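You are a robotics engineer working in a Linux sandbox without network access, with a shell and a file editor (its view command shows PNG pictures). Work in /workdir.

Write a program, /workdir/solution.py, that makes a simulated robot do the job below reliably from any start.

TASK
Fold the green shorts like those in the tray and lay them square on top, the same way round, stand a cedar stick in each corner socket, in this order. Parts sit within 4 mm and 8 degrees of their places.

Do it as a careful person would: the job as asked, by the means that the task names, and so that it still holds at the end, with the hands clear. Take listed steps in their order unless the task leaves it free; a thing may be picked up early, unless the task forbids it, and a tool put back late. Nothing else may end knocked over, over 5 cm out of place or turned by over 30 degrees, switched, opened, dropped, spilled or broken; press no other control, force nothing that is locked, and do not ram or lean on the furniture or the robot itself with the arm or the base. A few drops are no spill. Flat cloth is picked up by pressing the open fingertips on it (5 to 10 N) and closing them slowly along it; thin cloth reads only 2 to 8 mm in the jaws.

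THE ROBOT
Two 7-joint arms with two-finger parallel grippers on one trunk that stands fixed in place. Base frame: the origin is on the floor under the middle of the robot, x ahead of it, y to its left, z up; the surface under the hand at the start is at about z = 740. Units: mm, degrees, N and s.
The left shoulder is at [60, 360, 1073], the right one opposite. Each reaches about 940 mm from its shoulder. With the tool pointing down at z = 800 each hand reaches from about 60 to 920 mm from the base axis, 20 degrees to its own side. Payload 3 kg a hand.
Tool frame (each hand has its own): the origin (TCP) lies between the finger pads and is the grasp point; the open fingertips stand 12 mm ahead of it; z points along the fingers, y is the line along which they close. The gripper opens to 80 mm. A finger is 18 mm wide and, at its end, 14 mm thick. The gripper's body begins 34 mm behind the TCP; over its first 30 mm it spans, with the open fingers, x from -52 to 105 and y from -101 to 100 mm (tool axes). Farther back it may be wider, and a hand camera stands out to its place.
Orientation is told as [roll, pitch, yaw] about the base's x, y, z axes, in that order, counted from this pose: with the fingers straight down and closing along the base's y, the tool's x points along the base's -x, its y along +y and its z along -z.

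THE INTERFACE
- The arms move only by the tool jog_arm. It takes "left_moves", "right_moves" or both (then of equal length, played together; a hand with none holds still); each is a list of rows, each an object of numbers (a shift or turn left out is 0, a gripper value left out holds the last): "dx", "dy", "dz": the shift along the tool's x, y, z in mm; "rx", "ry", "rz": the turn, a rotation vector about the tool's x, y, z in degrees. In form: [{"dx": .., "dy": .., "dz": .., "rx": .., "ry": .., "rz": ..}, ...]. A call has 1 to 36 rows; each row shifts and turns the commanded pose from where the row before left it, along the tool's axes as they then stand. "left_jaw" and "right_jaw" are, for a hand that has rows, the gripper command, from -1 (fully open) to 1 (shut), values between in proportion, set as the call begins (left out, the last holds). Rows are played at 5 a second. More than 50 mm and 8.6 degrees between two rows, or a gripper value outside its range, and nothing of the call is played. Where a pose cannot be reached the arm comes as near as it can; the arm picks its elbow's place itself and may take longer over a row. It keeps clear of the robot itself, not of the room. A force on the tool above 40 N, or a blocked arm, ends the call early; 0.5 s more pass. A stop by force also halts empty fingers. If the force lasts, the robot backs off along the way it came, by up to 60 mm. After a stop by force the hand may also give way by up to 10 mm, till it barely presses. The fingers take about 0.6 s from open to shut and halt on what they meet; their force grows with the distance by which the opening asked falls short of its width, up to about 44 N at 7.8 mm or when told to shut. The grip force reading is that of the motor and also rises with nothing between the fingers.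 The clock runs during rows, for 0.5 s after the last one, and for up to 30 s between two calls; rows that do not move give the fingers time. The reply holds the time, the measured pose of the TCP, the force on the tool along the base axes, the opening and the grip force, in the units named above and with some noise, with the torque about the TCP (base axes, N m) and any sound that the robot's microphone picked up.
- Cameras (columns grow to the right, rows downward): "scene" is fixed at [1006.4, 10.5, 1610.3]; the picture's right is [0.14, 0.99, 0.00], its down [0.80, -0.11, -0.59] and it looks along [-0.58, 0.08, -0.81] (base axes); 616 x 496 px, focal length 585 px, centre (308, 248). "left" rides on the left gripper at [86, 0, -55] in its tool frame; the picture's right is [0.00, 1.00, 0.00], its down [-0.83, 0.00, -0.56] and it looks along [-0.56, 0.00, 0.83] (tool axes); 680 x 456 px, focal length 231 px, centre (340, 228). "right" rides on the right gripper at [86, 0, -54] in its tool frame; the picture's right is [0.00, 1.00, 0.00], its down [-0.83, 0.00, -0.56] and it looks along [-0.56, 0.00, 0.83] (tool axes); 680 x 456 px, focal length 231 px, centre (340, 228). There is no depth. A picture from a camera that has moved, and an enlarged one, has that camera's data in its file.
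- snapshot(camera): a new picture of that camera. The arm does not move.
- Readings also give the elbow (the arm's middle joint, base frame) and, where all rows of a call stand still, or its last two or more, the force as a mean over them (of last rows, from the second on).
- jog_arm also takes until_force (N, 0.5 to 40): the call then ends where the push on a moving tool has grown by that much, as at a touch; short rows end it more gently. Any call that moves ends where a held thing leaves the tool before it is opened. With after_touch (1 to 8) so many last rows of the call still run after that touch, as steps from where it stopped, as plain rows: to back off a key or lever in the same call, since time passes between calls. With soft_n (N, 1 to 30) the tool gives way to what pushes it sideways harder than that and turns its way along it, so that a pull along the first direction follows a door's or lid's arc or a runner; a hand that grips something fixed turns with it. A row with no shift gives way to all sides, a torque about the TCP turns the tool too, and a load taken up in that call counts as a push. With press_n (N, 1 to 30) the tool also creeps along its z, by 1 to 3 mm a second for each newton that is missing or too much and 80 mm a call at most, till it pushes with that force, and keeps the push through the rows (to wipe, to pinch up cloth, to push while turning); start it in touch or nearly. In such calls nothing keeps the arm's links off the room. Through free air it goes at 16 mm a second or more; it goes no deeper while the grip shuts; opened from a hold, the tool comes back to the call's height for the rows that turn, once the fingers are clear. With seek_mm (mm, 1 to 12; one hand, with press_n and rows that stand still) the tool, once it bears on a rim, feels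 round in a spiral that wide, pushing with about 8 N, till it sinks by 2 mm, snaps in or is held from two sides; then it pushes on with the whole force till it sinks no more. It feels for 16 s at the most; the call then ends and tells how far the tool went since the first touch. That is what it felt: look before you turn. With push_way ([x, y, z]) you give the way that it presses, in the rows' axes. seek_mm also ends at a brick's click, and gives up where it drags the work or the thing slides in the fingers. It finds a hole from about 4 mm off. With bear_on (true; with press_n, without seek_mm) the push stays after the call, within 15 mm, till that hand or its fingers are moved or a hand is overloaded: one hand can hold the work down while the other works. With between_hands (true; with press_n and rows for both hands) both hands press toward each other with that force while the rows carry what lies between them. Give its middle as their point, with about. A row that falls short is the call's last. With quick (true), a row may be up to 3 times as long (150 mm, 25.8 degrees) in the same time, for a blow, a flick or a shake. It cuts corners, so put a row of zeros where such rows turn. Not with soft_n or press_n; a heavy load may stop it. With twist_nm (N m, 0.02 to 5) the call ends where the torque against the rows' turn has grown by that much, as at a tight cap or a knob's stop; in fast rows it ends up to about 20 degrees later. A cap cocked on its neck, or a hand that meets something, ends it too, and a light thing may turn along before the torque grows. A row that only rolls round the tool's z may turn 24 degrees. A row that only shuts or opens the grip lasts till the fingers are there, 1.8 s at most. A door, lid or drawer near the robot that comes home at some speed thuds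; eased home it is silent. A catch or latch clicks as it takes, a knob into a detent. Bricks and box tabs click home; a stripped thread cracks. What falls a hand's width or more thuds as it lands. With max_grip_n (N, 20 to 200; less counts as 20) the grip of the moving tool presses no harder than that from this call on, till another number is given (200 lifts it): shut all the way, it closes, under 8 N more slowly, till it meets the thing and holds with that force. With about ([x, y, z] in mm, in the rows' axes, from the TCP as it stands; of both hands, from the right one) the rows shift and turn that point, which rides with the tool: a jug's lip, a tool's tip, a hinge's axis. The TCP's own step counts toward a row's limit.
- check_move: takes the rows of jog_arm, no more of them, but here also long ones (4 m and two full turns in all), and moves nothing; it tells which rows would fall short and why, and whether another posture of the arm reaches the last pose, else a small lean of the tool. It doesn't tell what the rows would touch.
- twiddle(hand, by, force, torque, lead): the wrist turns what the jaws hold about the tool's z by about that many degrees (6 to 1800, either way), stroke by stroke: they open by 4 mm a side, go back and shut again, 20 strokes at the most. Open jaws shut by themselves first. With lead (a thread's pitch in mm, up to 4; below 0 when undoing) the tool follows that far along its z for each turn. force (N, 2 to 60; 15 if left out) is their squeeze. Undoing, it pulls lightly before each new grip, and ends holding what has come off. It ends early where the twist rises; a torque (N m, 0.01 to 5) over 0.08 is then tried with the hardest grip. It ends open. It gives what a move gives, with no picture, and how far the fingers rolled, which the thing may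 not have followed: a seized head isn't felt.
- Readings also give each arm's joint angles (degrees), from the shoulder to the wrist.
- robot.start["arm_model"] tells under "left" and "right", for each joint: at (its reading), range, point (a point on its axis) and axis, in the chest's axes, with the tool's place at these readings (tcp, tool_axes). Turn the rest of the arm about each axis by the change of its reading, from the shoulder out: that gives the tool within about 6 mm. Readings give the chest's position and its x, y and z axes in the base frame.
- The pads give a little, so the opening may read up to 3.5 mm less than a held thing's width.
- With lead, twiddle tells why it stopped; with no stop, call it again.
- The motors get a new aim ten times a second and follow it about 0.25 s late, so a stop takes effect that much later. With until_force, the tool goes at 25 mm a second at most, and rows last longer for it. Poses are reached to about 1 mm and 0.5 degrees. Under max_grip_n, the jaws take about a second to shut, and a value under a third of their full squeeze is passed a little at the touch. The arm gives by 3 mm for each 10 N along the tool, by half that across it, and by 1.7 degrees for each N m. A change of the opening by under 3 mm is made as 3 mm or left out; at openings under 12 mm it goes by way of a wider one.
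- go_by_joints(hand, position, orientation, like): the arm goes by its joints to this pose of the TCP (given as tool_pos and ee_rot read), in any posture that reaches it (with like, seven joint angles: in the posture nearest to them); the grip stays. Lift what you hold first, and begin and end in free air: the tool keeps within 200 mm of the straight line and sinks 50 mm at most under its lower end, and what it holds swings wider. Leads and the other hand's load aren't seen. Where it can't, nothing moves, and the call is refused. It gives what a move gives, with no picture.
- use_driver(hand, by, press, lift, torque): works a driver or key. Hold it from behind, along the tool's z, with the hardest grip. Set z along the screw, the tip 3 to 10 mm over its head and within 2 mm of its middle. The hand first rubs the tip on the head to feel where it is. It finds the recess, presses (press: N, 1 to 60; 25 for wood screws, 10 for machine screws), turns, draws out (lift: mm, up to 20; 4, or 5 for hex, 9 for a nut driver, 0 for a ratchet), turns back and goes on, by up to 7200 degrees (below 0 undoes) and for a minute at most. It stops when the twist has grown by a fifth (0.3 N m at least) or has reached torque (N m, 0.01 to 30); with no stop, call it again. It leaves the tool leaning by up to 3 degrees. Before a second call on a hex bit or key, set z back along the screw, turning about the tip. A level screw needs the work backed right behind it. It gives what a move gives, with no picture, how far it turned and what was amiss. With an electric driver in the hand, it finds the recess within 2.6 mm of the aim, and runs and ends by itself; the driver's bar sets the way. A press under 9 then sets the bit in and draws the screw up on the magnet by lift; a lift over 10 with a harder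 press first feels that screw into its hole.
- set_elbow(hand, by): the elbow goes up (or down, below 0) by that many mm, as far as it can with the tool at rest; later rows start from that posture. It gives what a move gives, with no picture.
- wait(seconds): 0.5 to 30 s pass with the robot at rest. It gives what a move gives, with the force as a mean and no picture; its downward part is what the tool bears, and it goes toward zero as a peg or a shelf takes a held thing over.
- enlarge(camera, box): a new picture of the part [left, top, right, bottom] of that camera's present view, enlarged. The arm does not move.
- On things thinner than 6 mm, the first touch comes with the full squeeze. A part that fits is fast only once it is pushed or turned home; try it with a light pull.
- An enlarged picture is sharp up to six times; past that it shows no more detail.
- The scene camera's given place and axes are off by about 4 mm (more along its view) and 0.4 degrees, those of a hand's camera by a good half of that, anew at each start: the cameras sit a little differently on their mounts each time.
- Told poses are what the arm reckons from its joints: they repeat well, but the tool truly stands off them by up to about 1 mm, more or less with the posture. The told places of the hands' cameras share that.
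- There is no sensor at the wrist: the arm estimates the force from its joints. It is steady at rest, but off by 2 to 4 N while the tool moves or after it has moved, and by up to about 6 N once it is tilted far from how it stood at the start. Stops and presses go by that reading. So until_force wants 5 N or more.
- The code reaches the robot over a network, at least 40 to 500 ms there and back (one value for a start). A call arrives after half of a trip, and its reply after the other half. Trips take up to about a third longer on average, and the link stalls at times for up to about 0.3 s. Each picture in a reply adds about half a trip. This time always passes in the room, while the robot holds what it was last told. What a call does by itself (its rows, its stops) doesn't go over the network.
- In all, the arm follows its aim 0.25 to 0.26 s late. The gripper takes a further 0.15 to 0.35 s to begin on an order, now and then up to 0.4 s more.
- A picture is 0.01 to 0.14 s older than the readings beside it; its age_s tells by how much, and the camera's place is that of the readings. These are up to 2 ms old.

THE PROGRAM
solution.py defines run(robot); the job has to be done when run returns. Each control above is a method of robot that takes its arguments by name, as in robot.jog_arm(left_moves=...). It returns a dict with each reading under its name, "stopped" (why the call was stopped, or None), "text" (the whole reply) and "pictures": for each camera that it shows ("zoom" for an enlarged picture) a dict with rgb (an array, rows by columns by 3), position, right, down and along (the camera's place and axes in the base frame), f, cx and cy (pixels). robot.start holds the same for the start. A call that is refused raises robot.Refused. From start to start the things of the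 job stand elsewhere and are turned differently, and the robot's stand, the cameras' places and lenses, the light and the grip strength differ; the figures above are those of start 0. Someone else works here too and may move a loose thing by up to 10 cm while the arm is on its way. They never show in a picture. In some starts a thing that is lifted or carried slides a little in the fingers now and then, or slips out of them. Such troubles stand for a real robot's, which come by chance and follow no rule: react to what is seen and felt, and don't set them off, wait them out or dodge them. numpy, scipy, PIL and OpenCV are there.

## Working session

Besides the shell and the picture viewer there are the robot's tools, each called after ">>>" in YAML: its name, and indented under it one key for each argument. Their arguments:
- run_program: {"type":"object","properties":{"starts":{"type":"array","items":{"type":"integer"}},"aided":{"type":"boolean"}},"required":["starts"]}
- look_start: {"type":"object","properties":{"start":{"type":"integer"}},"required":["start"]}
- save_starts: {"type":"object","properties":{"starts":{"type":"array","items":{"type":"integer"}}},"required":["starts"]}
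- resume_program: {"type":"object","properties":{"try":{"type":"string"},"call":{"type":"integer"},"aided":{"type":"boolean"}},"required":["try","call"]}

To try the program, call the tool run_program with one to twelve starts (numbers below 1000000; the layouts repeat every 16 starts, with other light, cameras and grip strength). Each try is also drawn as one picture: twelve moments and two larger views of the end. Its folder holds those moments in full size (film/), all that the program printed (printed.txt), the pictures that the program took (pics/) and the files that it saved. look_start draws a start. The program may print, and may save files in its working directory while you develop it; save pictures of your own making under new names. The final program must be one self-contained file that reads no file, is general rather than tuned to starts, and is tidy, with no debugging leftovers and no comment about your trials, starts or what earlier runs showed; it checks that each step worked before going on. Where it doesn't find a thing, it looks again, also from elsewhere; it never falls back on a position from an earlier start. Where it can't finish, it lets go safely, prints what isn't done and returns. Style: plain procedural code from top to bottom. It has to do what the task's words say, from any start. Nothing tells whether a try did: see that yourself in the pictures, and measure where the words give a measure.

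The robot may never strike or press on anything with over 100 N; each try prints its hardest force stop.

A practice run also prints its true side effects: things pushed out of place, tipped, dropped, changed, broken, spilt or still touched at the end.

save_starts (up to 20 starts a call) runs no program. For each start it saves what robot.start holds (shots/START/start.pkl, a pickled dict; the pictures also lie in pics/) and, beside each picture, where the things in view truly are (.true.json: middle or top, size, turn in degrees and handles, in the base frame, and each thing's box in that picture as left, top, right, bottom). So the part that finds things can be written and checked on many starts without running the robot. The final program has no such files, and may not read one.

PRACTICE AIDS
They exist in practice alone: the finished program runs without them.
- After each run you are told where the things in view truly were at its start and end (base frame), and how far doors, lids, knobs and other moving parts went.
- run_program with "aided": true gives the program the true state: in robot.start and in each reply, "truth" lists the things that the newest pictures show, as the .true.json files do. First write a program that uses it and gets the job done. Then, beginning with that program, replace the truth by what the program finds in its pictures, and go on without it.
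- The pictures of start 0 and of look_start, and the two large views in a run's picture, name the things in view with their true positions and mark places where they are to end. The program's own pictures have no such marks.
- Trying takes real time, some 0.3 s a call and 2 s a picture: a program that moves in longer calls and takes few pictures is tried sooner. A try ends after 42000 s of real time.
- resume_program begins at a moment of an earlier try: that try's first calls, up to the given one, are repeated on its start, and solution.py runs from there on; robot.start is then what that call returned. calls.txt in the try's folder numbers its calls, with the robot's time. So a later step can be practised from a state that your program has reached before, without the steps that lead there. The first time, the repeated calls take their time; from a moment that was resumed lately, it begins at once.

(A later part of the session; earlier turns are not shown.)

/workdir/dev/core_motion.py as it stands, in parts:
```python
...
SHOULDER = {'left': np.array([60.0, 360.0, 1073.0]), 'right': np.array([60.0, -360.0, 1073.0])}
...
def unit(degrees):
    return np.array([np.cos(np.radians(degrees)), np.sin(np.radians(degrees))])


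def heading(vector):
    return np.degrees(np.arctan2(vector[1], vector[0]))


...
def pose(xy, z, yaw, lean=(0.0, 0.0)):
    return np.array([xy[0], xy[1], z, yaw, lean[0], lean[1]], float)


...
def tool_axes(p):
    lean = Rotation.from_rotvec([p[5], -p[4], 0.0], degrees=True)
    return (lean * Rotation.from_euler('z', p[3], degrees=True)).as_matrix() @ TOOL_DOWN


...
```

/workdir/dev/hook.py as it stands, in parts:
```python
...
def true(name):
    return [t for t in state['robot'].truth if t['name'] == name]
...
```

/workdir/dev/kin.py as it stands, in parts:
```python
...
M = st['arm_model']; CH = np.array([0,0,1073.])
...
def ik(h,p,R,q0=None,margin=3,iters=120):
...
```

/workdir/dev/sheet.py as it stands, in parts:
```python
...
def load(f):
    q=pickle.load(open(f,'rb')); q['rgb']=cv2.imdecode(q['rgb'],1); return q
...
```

View /workdir/tmp/s.png

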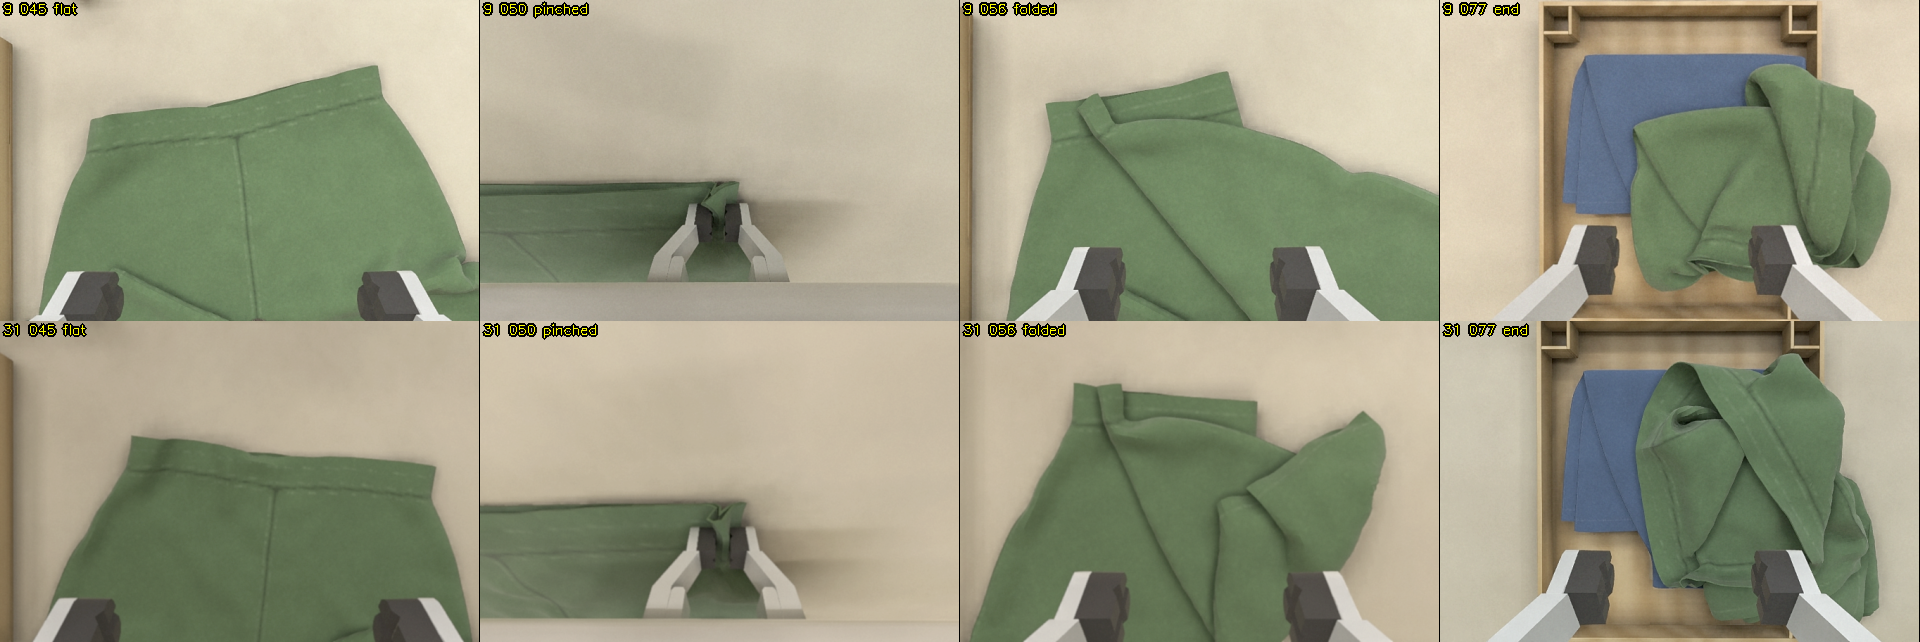

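View /workdir/tmp/s2.png

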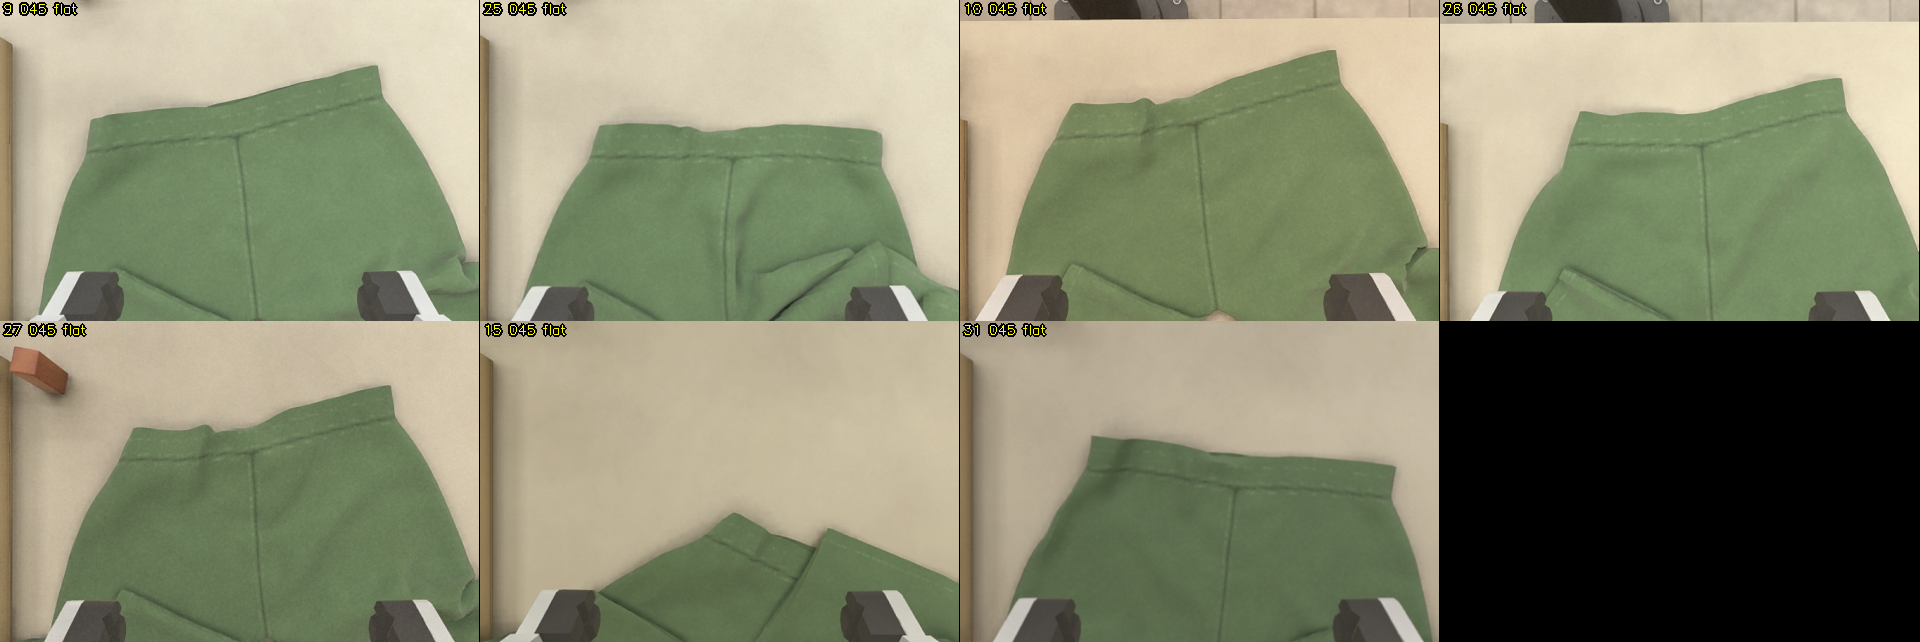

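View /workdir/start0/pics/000_scene.png

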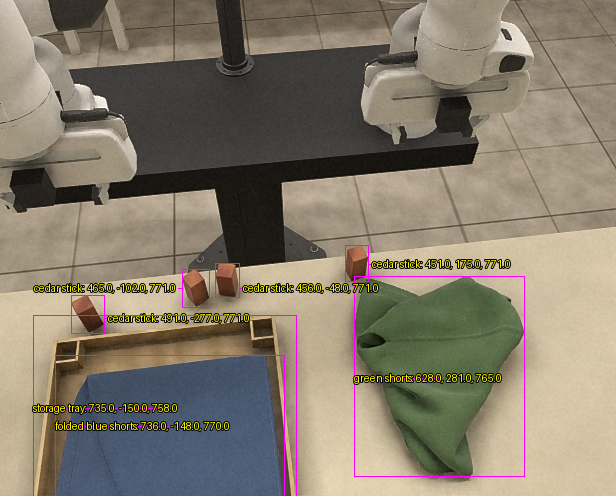

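```bash
cd /workdir; python3 dev/sheet.py tmp/s.png 4 480 hanging:2,stretched:0,laid,flat:0 runs/007_start9 runs/007_start25; cut -c1-210 runs/007_start9/log.txt | grep jog | sed -n '14,26p'; cat dev/fake.py | head -70; cat dev/kin.py
```

```text
23 t=45.5 jog_arm {} | R[5] [349.9, -250.1, 1530.1] [0.0, 0.2, 134.7] F[-0.5, 2.0, -1.4] w2.6 q[17, -10, 2, 53, 0, 137, -114]
25 t=47.7 jog_arm {} | R[5] [349.8, -250.2, 1530.2] [-0.2, 0.3, -179.5] F[-0.6, 0.4, -1.5] w2.6 q[22, -11, -1, 53, 0, 136, -159]
27 t=49.9 jog_arm {} | R[5] [349.5, -250.2, 1530.2] [0.0, 0.0, -135.1] F[0.1, 1.5, -1.8] w2.6 q[27, -10, -4, 53, -1, 137, -202]
29 t=55.0 jog_arm {} | R[18] [349.7, -250.1, 1530.3] [0.1, 0.2, -65.0] F[0.0, 0.3, -1.3] w2.6 q[-5, -11, 17, 53, 5, 137, 81]
31 t=57.5 jog_arm {} | L[6] [423.9, -135.8, 918.9] [-159.0, -89.8, 68.9] F[4.5, 1.4, -0.2] w80.0 q[40, 26, 0, 130, 128, 75, -161]
33 t=59.8 jog_arm {} | L[5] [424.1, -273.7, 917.4] [-154.0, -89.7, 63.9] F[2.0, 1.5, -0.6] w80.0 q[49, 37, 3, 108, 136, 63, -158]
35 t=61.9 jog_arm {'left_jaw': 1.0} | L[1] [424.4, -273.7, 917.6] [-156.7, -89.7, 66.6] F[2.7, 0.8, -0.4] w1.7 q[49, 37, 3, 108, 136, 63, -158]
37 t=70.5 jog_arm {} | L[33] [381.4, 583.4, 1262.5] [0.0, 0.0, -89.8] F[0.9, -2.6, -1.6] w1.7 q[3, -33, -26, 118, -14, 92, -109] | R[33] [386.7, 33.3, 1258.8] [-0.2, 0.2, 89.7] F[0.0, 1.3, -0.3] w2.6 q[32, -8, 
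40 t=75.6 jog_arm {} | L[17] [714.8, 587.0, 900.7] [0.1, 0.0, -89.8] F[0.1, -1.5, 0.6] w1.7 q[1, 38, -24, 91, 19, 53, -119] | R[17] [714.0, 36.9, 901.1] [-0.1, -0.1, 90.1] F[-1.6, 1.8, 0.5] w2.6 q[25, 51, 8, 66
42 t=77.9 jog_arm {'left_jaw': -1.0, 'right_jaw': -1.0} | L[1] [714.9, 586.8, 900.7] [0.0, 0.0, -89.8] F[0.0, -1.7, 0.9] w79.8 q[1, 38, -24, 91, 19, 53, -119] | R[1] [714.0, 37.0, 900.9] [-0.1, -0.1, 90.4] F[-1
43 t=81.9 jog_arm {} | L[16] [554.1, 309.4, 1056.2] [0.6, 34.1, 0.1] F[1.2, -1.3, -1.4] w79.8 q[38, 16, -37, 100, 9, 100, -2] | R[16] [384.6, -198.9, 1050.9] [0.1, 0.1, 89.8] F[-0.4, 0.8, 0.7] w79.5 q[20, -32, 
46 t=85.7 jog_arm {'left_jaw': 0.1} | L[10] [392.4, 466.2, 773.1] [-0.3, 0.0, 11.7] F[-0.5, -2.3, -1.3] w35.7 q[15, 17, -21, 158, 50, 8, -43]
47 t=87.6 jog_arm {'until_force': 6} | L[6] [391.9, 467.2, 756.2] [-0.4, 0.0, 11.7] F[1.1, -2.2, 1.1] w35.7 q[7, 20, -13, 156, 56, 6, -48] STOP stopped in row 6 (left hand): the force on the tool changed by as 
# kinematic stand-in: checks rows, reach and joint limits offline (no physics)
import sys,pickle,json,numpy as np,os
sys.path.insert(0,'/workdir/dev'); import kin
from scipy.spatial.transform import Rotation as Rot
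class Refused(Exception): pass
class Fake:
    Refused=Refused
    def __init__(s,k):
        s.start=pickle.load(open(f'/workdir/shots/{k}/start.pkl','rb')); th={}
        for c in ('scene','left','right'):
            for t in json.load(open(f'/workdir/shots/{k}/pics/000_{c}.true.json'))['things']: th[(t['name'],tuple(t['centre']))]=t
        s.start['truth']=list(th.values()); s.r=dict(s.start); s.r['pictures']={}
        s.q={h:np.array(s.start[h+'_joint angles']) for h in ('left','right')}
    def jog_arm(s,**kw):
        n=0
        for h in ('left','right'):
            if h+'_moves' not in kw: continue
            p=np.array(s.r[h+'_tool_pos'],float); R=Rot.from_euler('xyz',s.r[h+'_ee_rot'],degrees=True).as_matrix()@np.diag([-1.,1,-1]); worst=(0,0); n=len(kw[h+'_moves']); assert 1<=n<=36
            for row in kw[h+'_moves']:
                d=np.array([row.get(k,0) for k in('dx','dy','dz')]); w=np.array([row.get(k,0) for k in('rx','ry','rz')],float)
                assert np.linalg.norm(d)<=50 and (np.linalg.norm(w)<=8.6 or (abs(w[2])<=24 and not w[:2].any() and not d.any())),row
                p=p+R@d; R=R@Rot.from_rotvec(w,degrees=True).as_matrix()
                s.q[h],e,a=kin.ik(h,p,R,s.q[h],iters=40); worst=max(worst,(round(e),round(a)))
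            if worst[0]>2 or worst[1]>1: print('   SHORT',h,worst,p.round(),s.q[h].round())
            s.r[h+'_tool_pos']=p.round(1).tolist(); s.r[h+'_ee_rot']=Rot.from_matrix(R@np.diag([-1.,1,-1])).as_euler('xyz',degrees=True).round(2).tolist(); s.r[h+'_joint angles']=s.q[h].tolist()
            if h+'_jaw' in kw: s.r[h+'_grip_width']=max(3,(1-kw[h+'_jaw'])*40)
        s.r['clock']=round(s.r['clock']+n*.2+.8,1); return dict(s.r)
    def snapshot(s,camera):
        s.r['clock']=round(s.r['clock']+.4,1); return dict(s.r,pictures={camera:s.start['pictures'][camera]})
    def enlarge(s,camera,box):
        s.r['clock']=round(s.r['clock']+.4,1); return dict(s.r,pictures={'zoom':s.start['pictures'][camera]})
import numpy as np, pickle
from scipy.spatial.transform import Rotation as Rot
from scipy.optimize import least_squares
st = pickle.load(open('/workdir/shots/0/start.pkl','rb'))
M = st['arm_model']; CH = np.array([0,0,1073.])
def rod(a,t):
    K=np.array([[0,-a[2],a[1]],[a[2],0,-a[0]],[-a[1],a[0],0]]); return np.eye(3)+np.sin(t)*K+(1-np.cos(t))*K@K
def fk(h,q,full=False):
    m=M[h]; R=np.eye(3); t=np.zeros(3); P=[];A=[]
    for i in range(7):
        a=np.array(m['axis'][i]); a/=np.linalg.norm(a); p=np.array(m['point'][i])
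        P.append(R@p+t+CH); A.append(R@a)
        Ri=rod(a,np.radians(q[i]-m['at'][i]))
        t=t+R@(p-Ri@p); R=R@Ri
    T=np.array(m['tool_axes']).T
    out=(R@np.array(m['tcp'])+t+CH, R@T)
    return out+(np.array(P),np.array(A)) if full else out
def ik(h,p,R,q0=None,margin=3,iters=120):
    m=M[h]; q=np.array(m['at'] if q0 is None else q0,float); lo,hi=np.array(m['range']).T; lo=lo+margin; hi=hi-margin
    for it in range(iters):
        x,Q,P,A=fk(h,q,True)
        e=np.r_[(p-x)/300,Rot.from_matrix(R@Q.T).as_rotvec()]
        if np.linalg.norm(e)<3e-4: break
        J=np.vstack([np.cross(A,x-P).T/300,A.T])
        w=np.ones(7)
        for k in range(2):
            Jw=J*w; d=w*(Jw.T@np.linalg.solve(Jw@Jw.T+2e-3*np.eye(6),e))
            d=np.degrees(d); d*=min(1,12/np.abs(d).max())
            bad=((q+d>hi)|(q+d<lo))
            if not bad.any(): break
            w[bad]=0.02
        q=np.clip(q+d,lo,hi)
    return q,np.linalg.norm(e[:3])*300,np.degrees(np.linalg.norm(e[3:]))
def axes(z,xh):
    z=np.array(z,float); z/=np.linalg.norm(z); x=np.array(xh,float); x-=z*(x@z); x/=np.linalg.norm(x)
    return np.column_stack([x,np.cross(z,x),z])
if __name__=='__main__':
    for z in (800,):
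      for tilt in (0,15,25,35,45,55):
        t=np.radians(tilt); out=[]
        for name,xh,q7 in (('camtop',[1,0,1],-164),('camside',[0,1,0],-74),('camnear',[-1,0,0],16)):
            R=axes([np.sin(t),0,-np.cos(t)],xh); q=np.array([0,30,0,90,0,90,q7]); best=0
            for r in range(740,930,4):
                q,e,a=ik('right',np.array([60+r,-360,z]),R,q)
                if e<1 and a<.5: best=r; qb=q.round()
                elif best: break
            out.append((name,best))
        print(z,tilt,out,qb)
```

View /workdir/tmp/s.png

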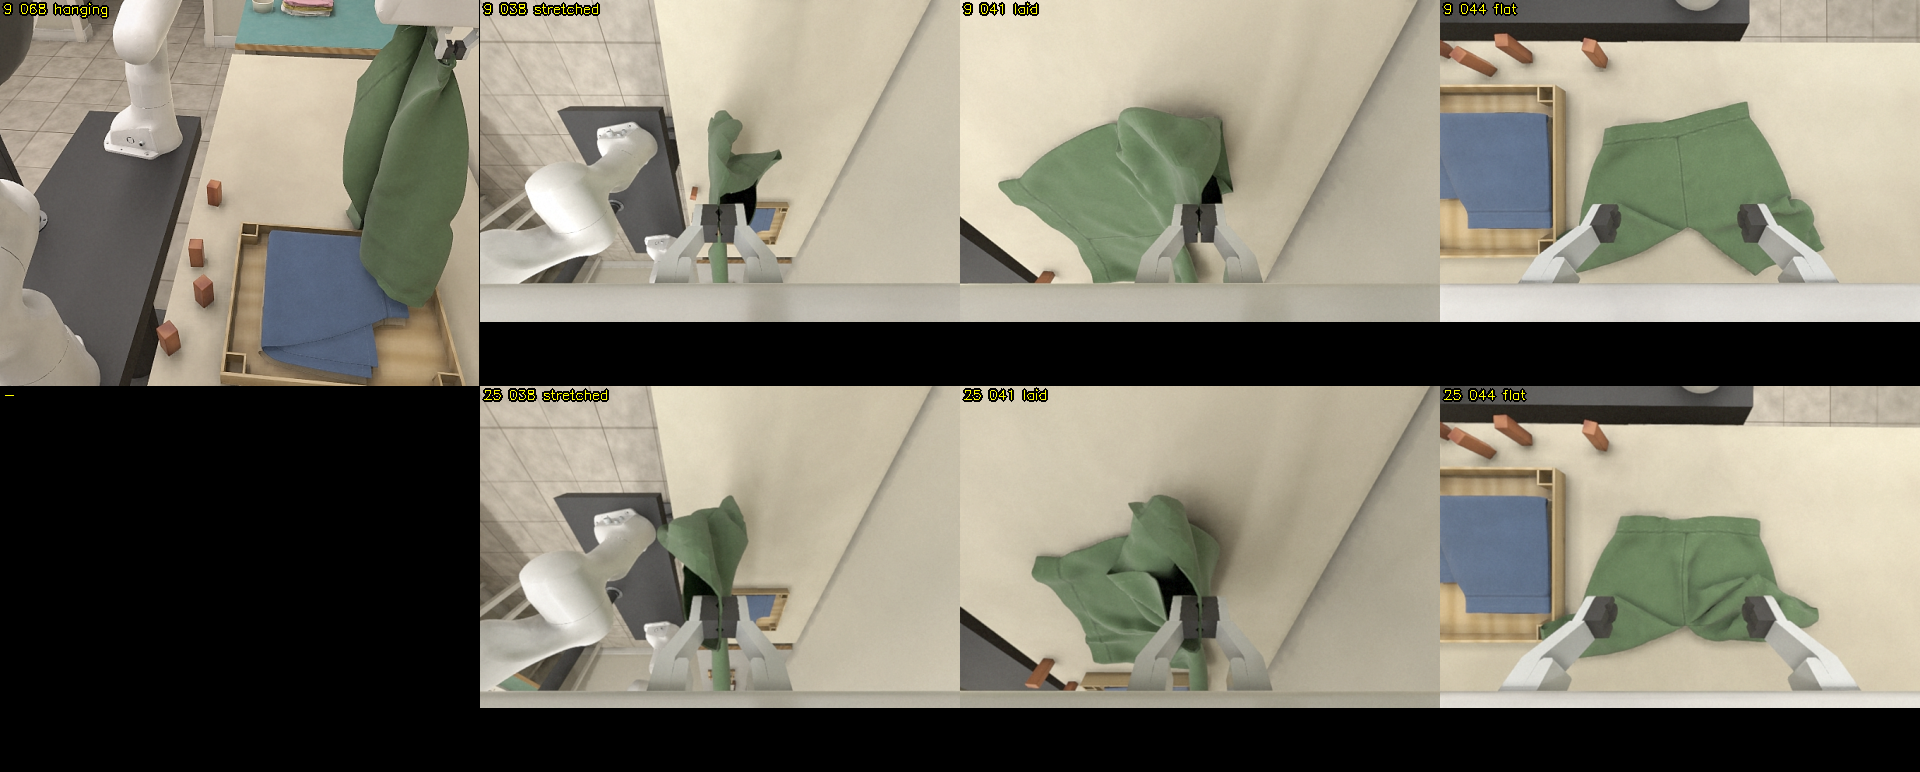

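>>> save_starts:
  starts: [25,26,27,31,41,42,43,47,20,21,58,36]

```text
shots/25: start.pkl, pics/000_scene.true.json, pics/000_right.true.json, pics/000_left.true.json
shots/26: start.pkl, pics/000_scene.true.json, pics/000_right.true.json, pics/000_left.true.json
shots/27: start.pkl, pics/000_scene.true.json, pics/000_right.true.json, pics/000_left.true.json
shots/31: start.pkl, pics/000_scene.true.json, pics/000_right.true.json, pics/000_left.true.json
shots/41: start.pkl, pics/000_scene.true.json, pics/000_right.true.json, pics/000_left.true.json
shots/42: start.pkl, pics/000_scene.true.json, pics/000_right.true.json, pics/000_left.true.json
shots/43: start.pkl, pics/000_scene.true.json, pics/000_right.true.json, pics/000_left.true.json
shots/47: start.pkl, pics/000_scene.true.json, pics/000_right.true.json, pics/000_left.true.json
shots/20: start.pkl, pics/000_scene.true.json, pics/000_right.true.json, pics/000_left.true.json
shots/21: start.pkl, pics/000_scene.true.json, pics/000_right.true.json, pics/000_left.true.json
shots/58: start.pkl, pics/000_scene.true.json, pics/000_right.true.json, pics/000_left.true.json
shots/36: start.pkl, pics/000_scene.true.json, pics/000_right.true.json, pics/000_left.true.json
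```

```bash
cd /workdir; python3 - <<'E'
import json,pickle,sys,numpy as np
sys.path.insert(0,'dev')
t=json.load(open('shots/9/pics/000_scene.true.json'))
for x in t['things'][:8]: print({k:v for k,v in x.items() if k!='box'})
for k in (9,25,11,27,10,26,42,15,31,4,20,5,41,43,47,21,36,58):
    s=pickle.load(open(f'shots/{k}/start.pkl','rb')); print(k,s['pictures']['scene']['f'],np.round(s['pictures']['scene']['position']),s['left_tool_pos'],end=' | ')
exec(open('dev/core_motion.py').read())
import kin
print()
for xy,z,lean in (((400,-200),1610,30),((400,-200),1630,35),((380,-230),1620,30),((420,-150),1600,35)):
    q=[17,-10,2,53,0,137,-114]; out=[]
    for yaw in range(135,-100,-45):
        p=pose(xy,z,yaw,lean*unit(heading(np.array(xy)-SHOULDER['right'][:2])))
        q,e,a=kin.ik('right',p[:3],tool_axes(p),q); out.append((round(e),round(a)))
    print(xy,z,lean,out,q.round())
print(kin.M['right']['range'])
E
```

```text
{'name': 'green shorts', 'centre': [463.0, 287.0, 765.0], 'corners': [[648.0, 263.0, 751.0], [395.0, 444.0, 745.0], [294.0, 216.0, 742.0], [614.0, 191.0, 765.0]], 'top_z': 818.0, 'own_corners': [[503.0, 216.0, 741.0], [488.0, 356.0, 741.0], [463.0, 325.0, 773.0], [481.0, 288.0, 750.0]], 'lies_open': 0.25, 'neck': [485.0, 395.0, 751.0]}
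{'name': 'cedar stick', 'centre': [282.0, -164.0, 771.0], 'size': [28.0, 28.0, 62.0], 'yaw': -129.0, 'tilt': 0, 'foot_top_z': [740.0, 802.0]}
{'name': 'cedar stick', 'centre': [252.0, -71.0, 771.0], 'size': [28.0, 28.0, 62.0], 'yaw': -87.0, 'tilt': 0, 'foot_top_z': [740.0, 802.0]}
{'name': 'cedar stick', 'centre': [262.0, 116.0, 771.0], 'size': [28.0, 28.0, 62.0], 'yaw': -14.0, 'tilt': 0, 'foot_top_z': [740.0, 802.0]}
{'name': 'cedar stick', 'centre': [236.0, -267.0, 771.0], 'size': [28.0, 28.0, 62.0], 'yaw': 46.0, 'tilt': 0, 'foot_top_z': [740.0, 802.0]}
{'name': 'folded blue shorts', 'centre': [536.0, -148.0, 770.0], 'size': [317.0, 278.0, 16.0], 'yaw': -89.0, 'tilt': 0, 'foot_top_z': [762.0, 778.0]}
{'name': 'folded beige shorts', 'centre': [520.0, -159.0, 754.0], 'size': [317.0, 278.0, 16.0], 'yaw': -91.0, 'tilt': 0, 'foot_top_z': [743.0, 764.0]}
{'name': 'storage tray', 'centre': [535.0, -150.0, 758.0], 'size': [350.0, 400.0, 36.0], 'yaw': -90.0, 'tilt': 0, 'foot_top_z': [740.0, 776.0]}
9 548.2 [ 400. -631. 1474.] [503.7, 243.6, 1062.4] | 25 681.4 [  457. -1024.  1520.] [541.7, 256.1, 999.3] | 11 681.4 [ 136.  697. 1502.] [508.6, 266.4, 1009.2] | 27 577.1 [ 213. -617. 1460.] [619.1, 264.3, 1073.6] | 10 586.5 [ 303. -745. 1470.] [534.8, 217.5, 1087.6] | 26 615.8 [ 193.  714. 1406.] [652.7, 232.2, 1076.9] | 42 479.0 [ 900.  258. 1612.] [637.0, 257.9, 1088.4] | 15 539.6 [ 861.  311. 1584.] [502.1, 297.9, 1014.6] | 31 631.8 [ 401.  675. 1490.] [600.5, 272.1, 1069.8] | 4 555.6 [ 913.  597. 1371.] [499.5, 214.0, 1036.3] | 20 634.7 [ 262.  718. 1419.] [649.0, 166.8, 1067.9] | 5 526.1 [ 926.  419. 1531.] [517.4, 192.6, 1036.0] | 41 551.5 [ 394. -691. 1422.] [560.0, 304.4, 1037.0] | 43 657.8 [ 301.  692. 1536.] [594.0, 308.6, 1079.3] | 47 653.4 [ 400.  719. 1431.] [623.5, 297.4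, 1029.9] | 21 681.4 [ 125.  989. 1600.] [564.0, 193.0, 1029.6] | 36 681.4 [ 964.  -14. 1628.] [654.2, 199.5, 1035.4] | 58 524.9 [ 506.  678. 1478.] [662.0, 187.4, 1037.5] | 
(400, -200) 1610 30 [(0, 0), (0, 0), (0, 0), (0, 0), (0, 0), (0, 0)] [ -7. -14.  19.  53.  12. 110. 110.]
(400, -200) 1630 35 [(0, 0), (0, 0), (0, 0), (0, 0), (0, 0), (0, 0)] [ -8. -15.  19.  53.  13. 107. 109.]
(380, -230) 1620 30 [(0, 0), (0, 0), (0, 0), (0, 0), (0, 0), (0, 0)] [-12. -16.  18.  52.  14. 114. 105.]
(420, -150) 1600 35 [(0, 0), (0, 0), (0, 0), (0, 0), (0, 0), (0, 0)] [ -9. -17.  24.  62.  16.  99. 113.]
[[-164.0, 164.0], [-99.0, 99.0], [-164.0, 164.0], [6.0, 174.0], [-164.0, 164.0], [-33.0, 179.0], [-209.0, 119.0]]
```

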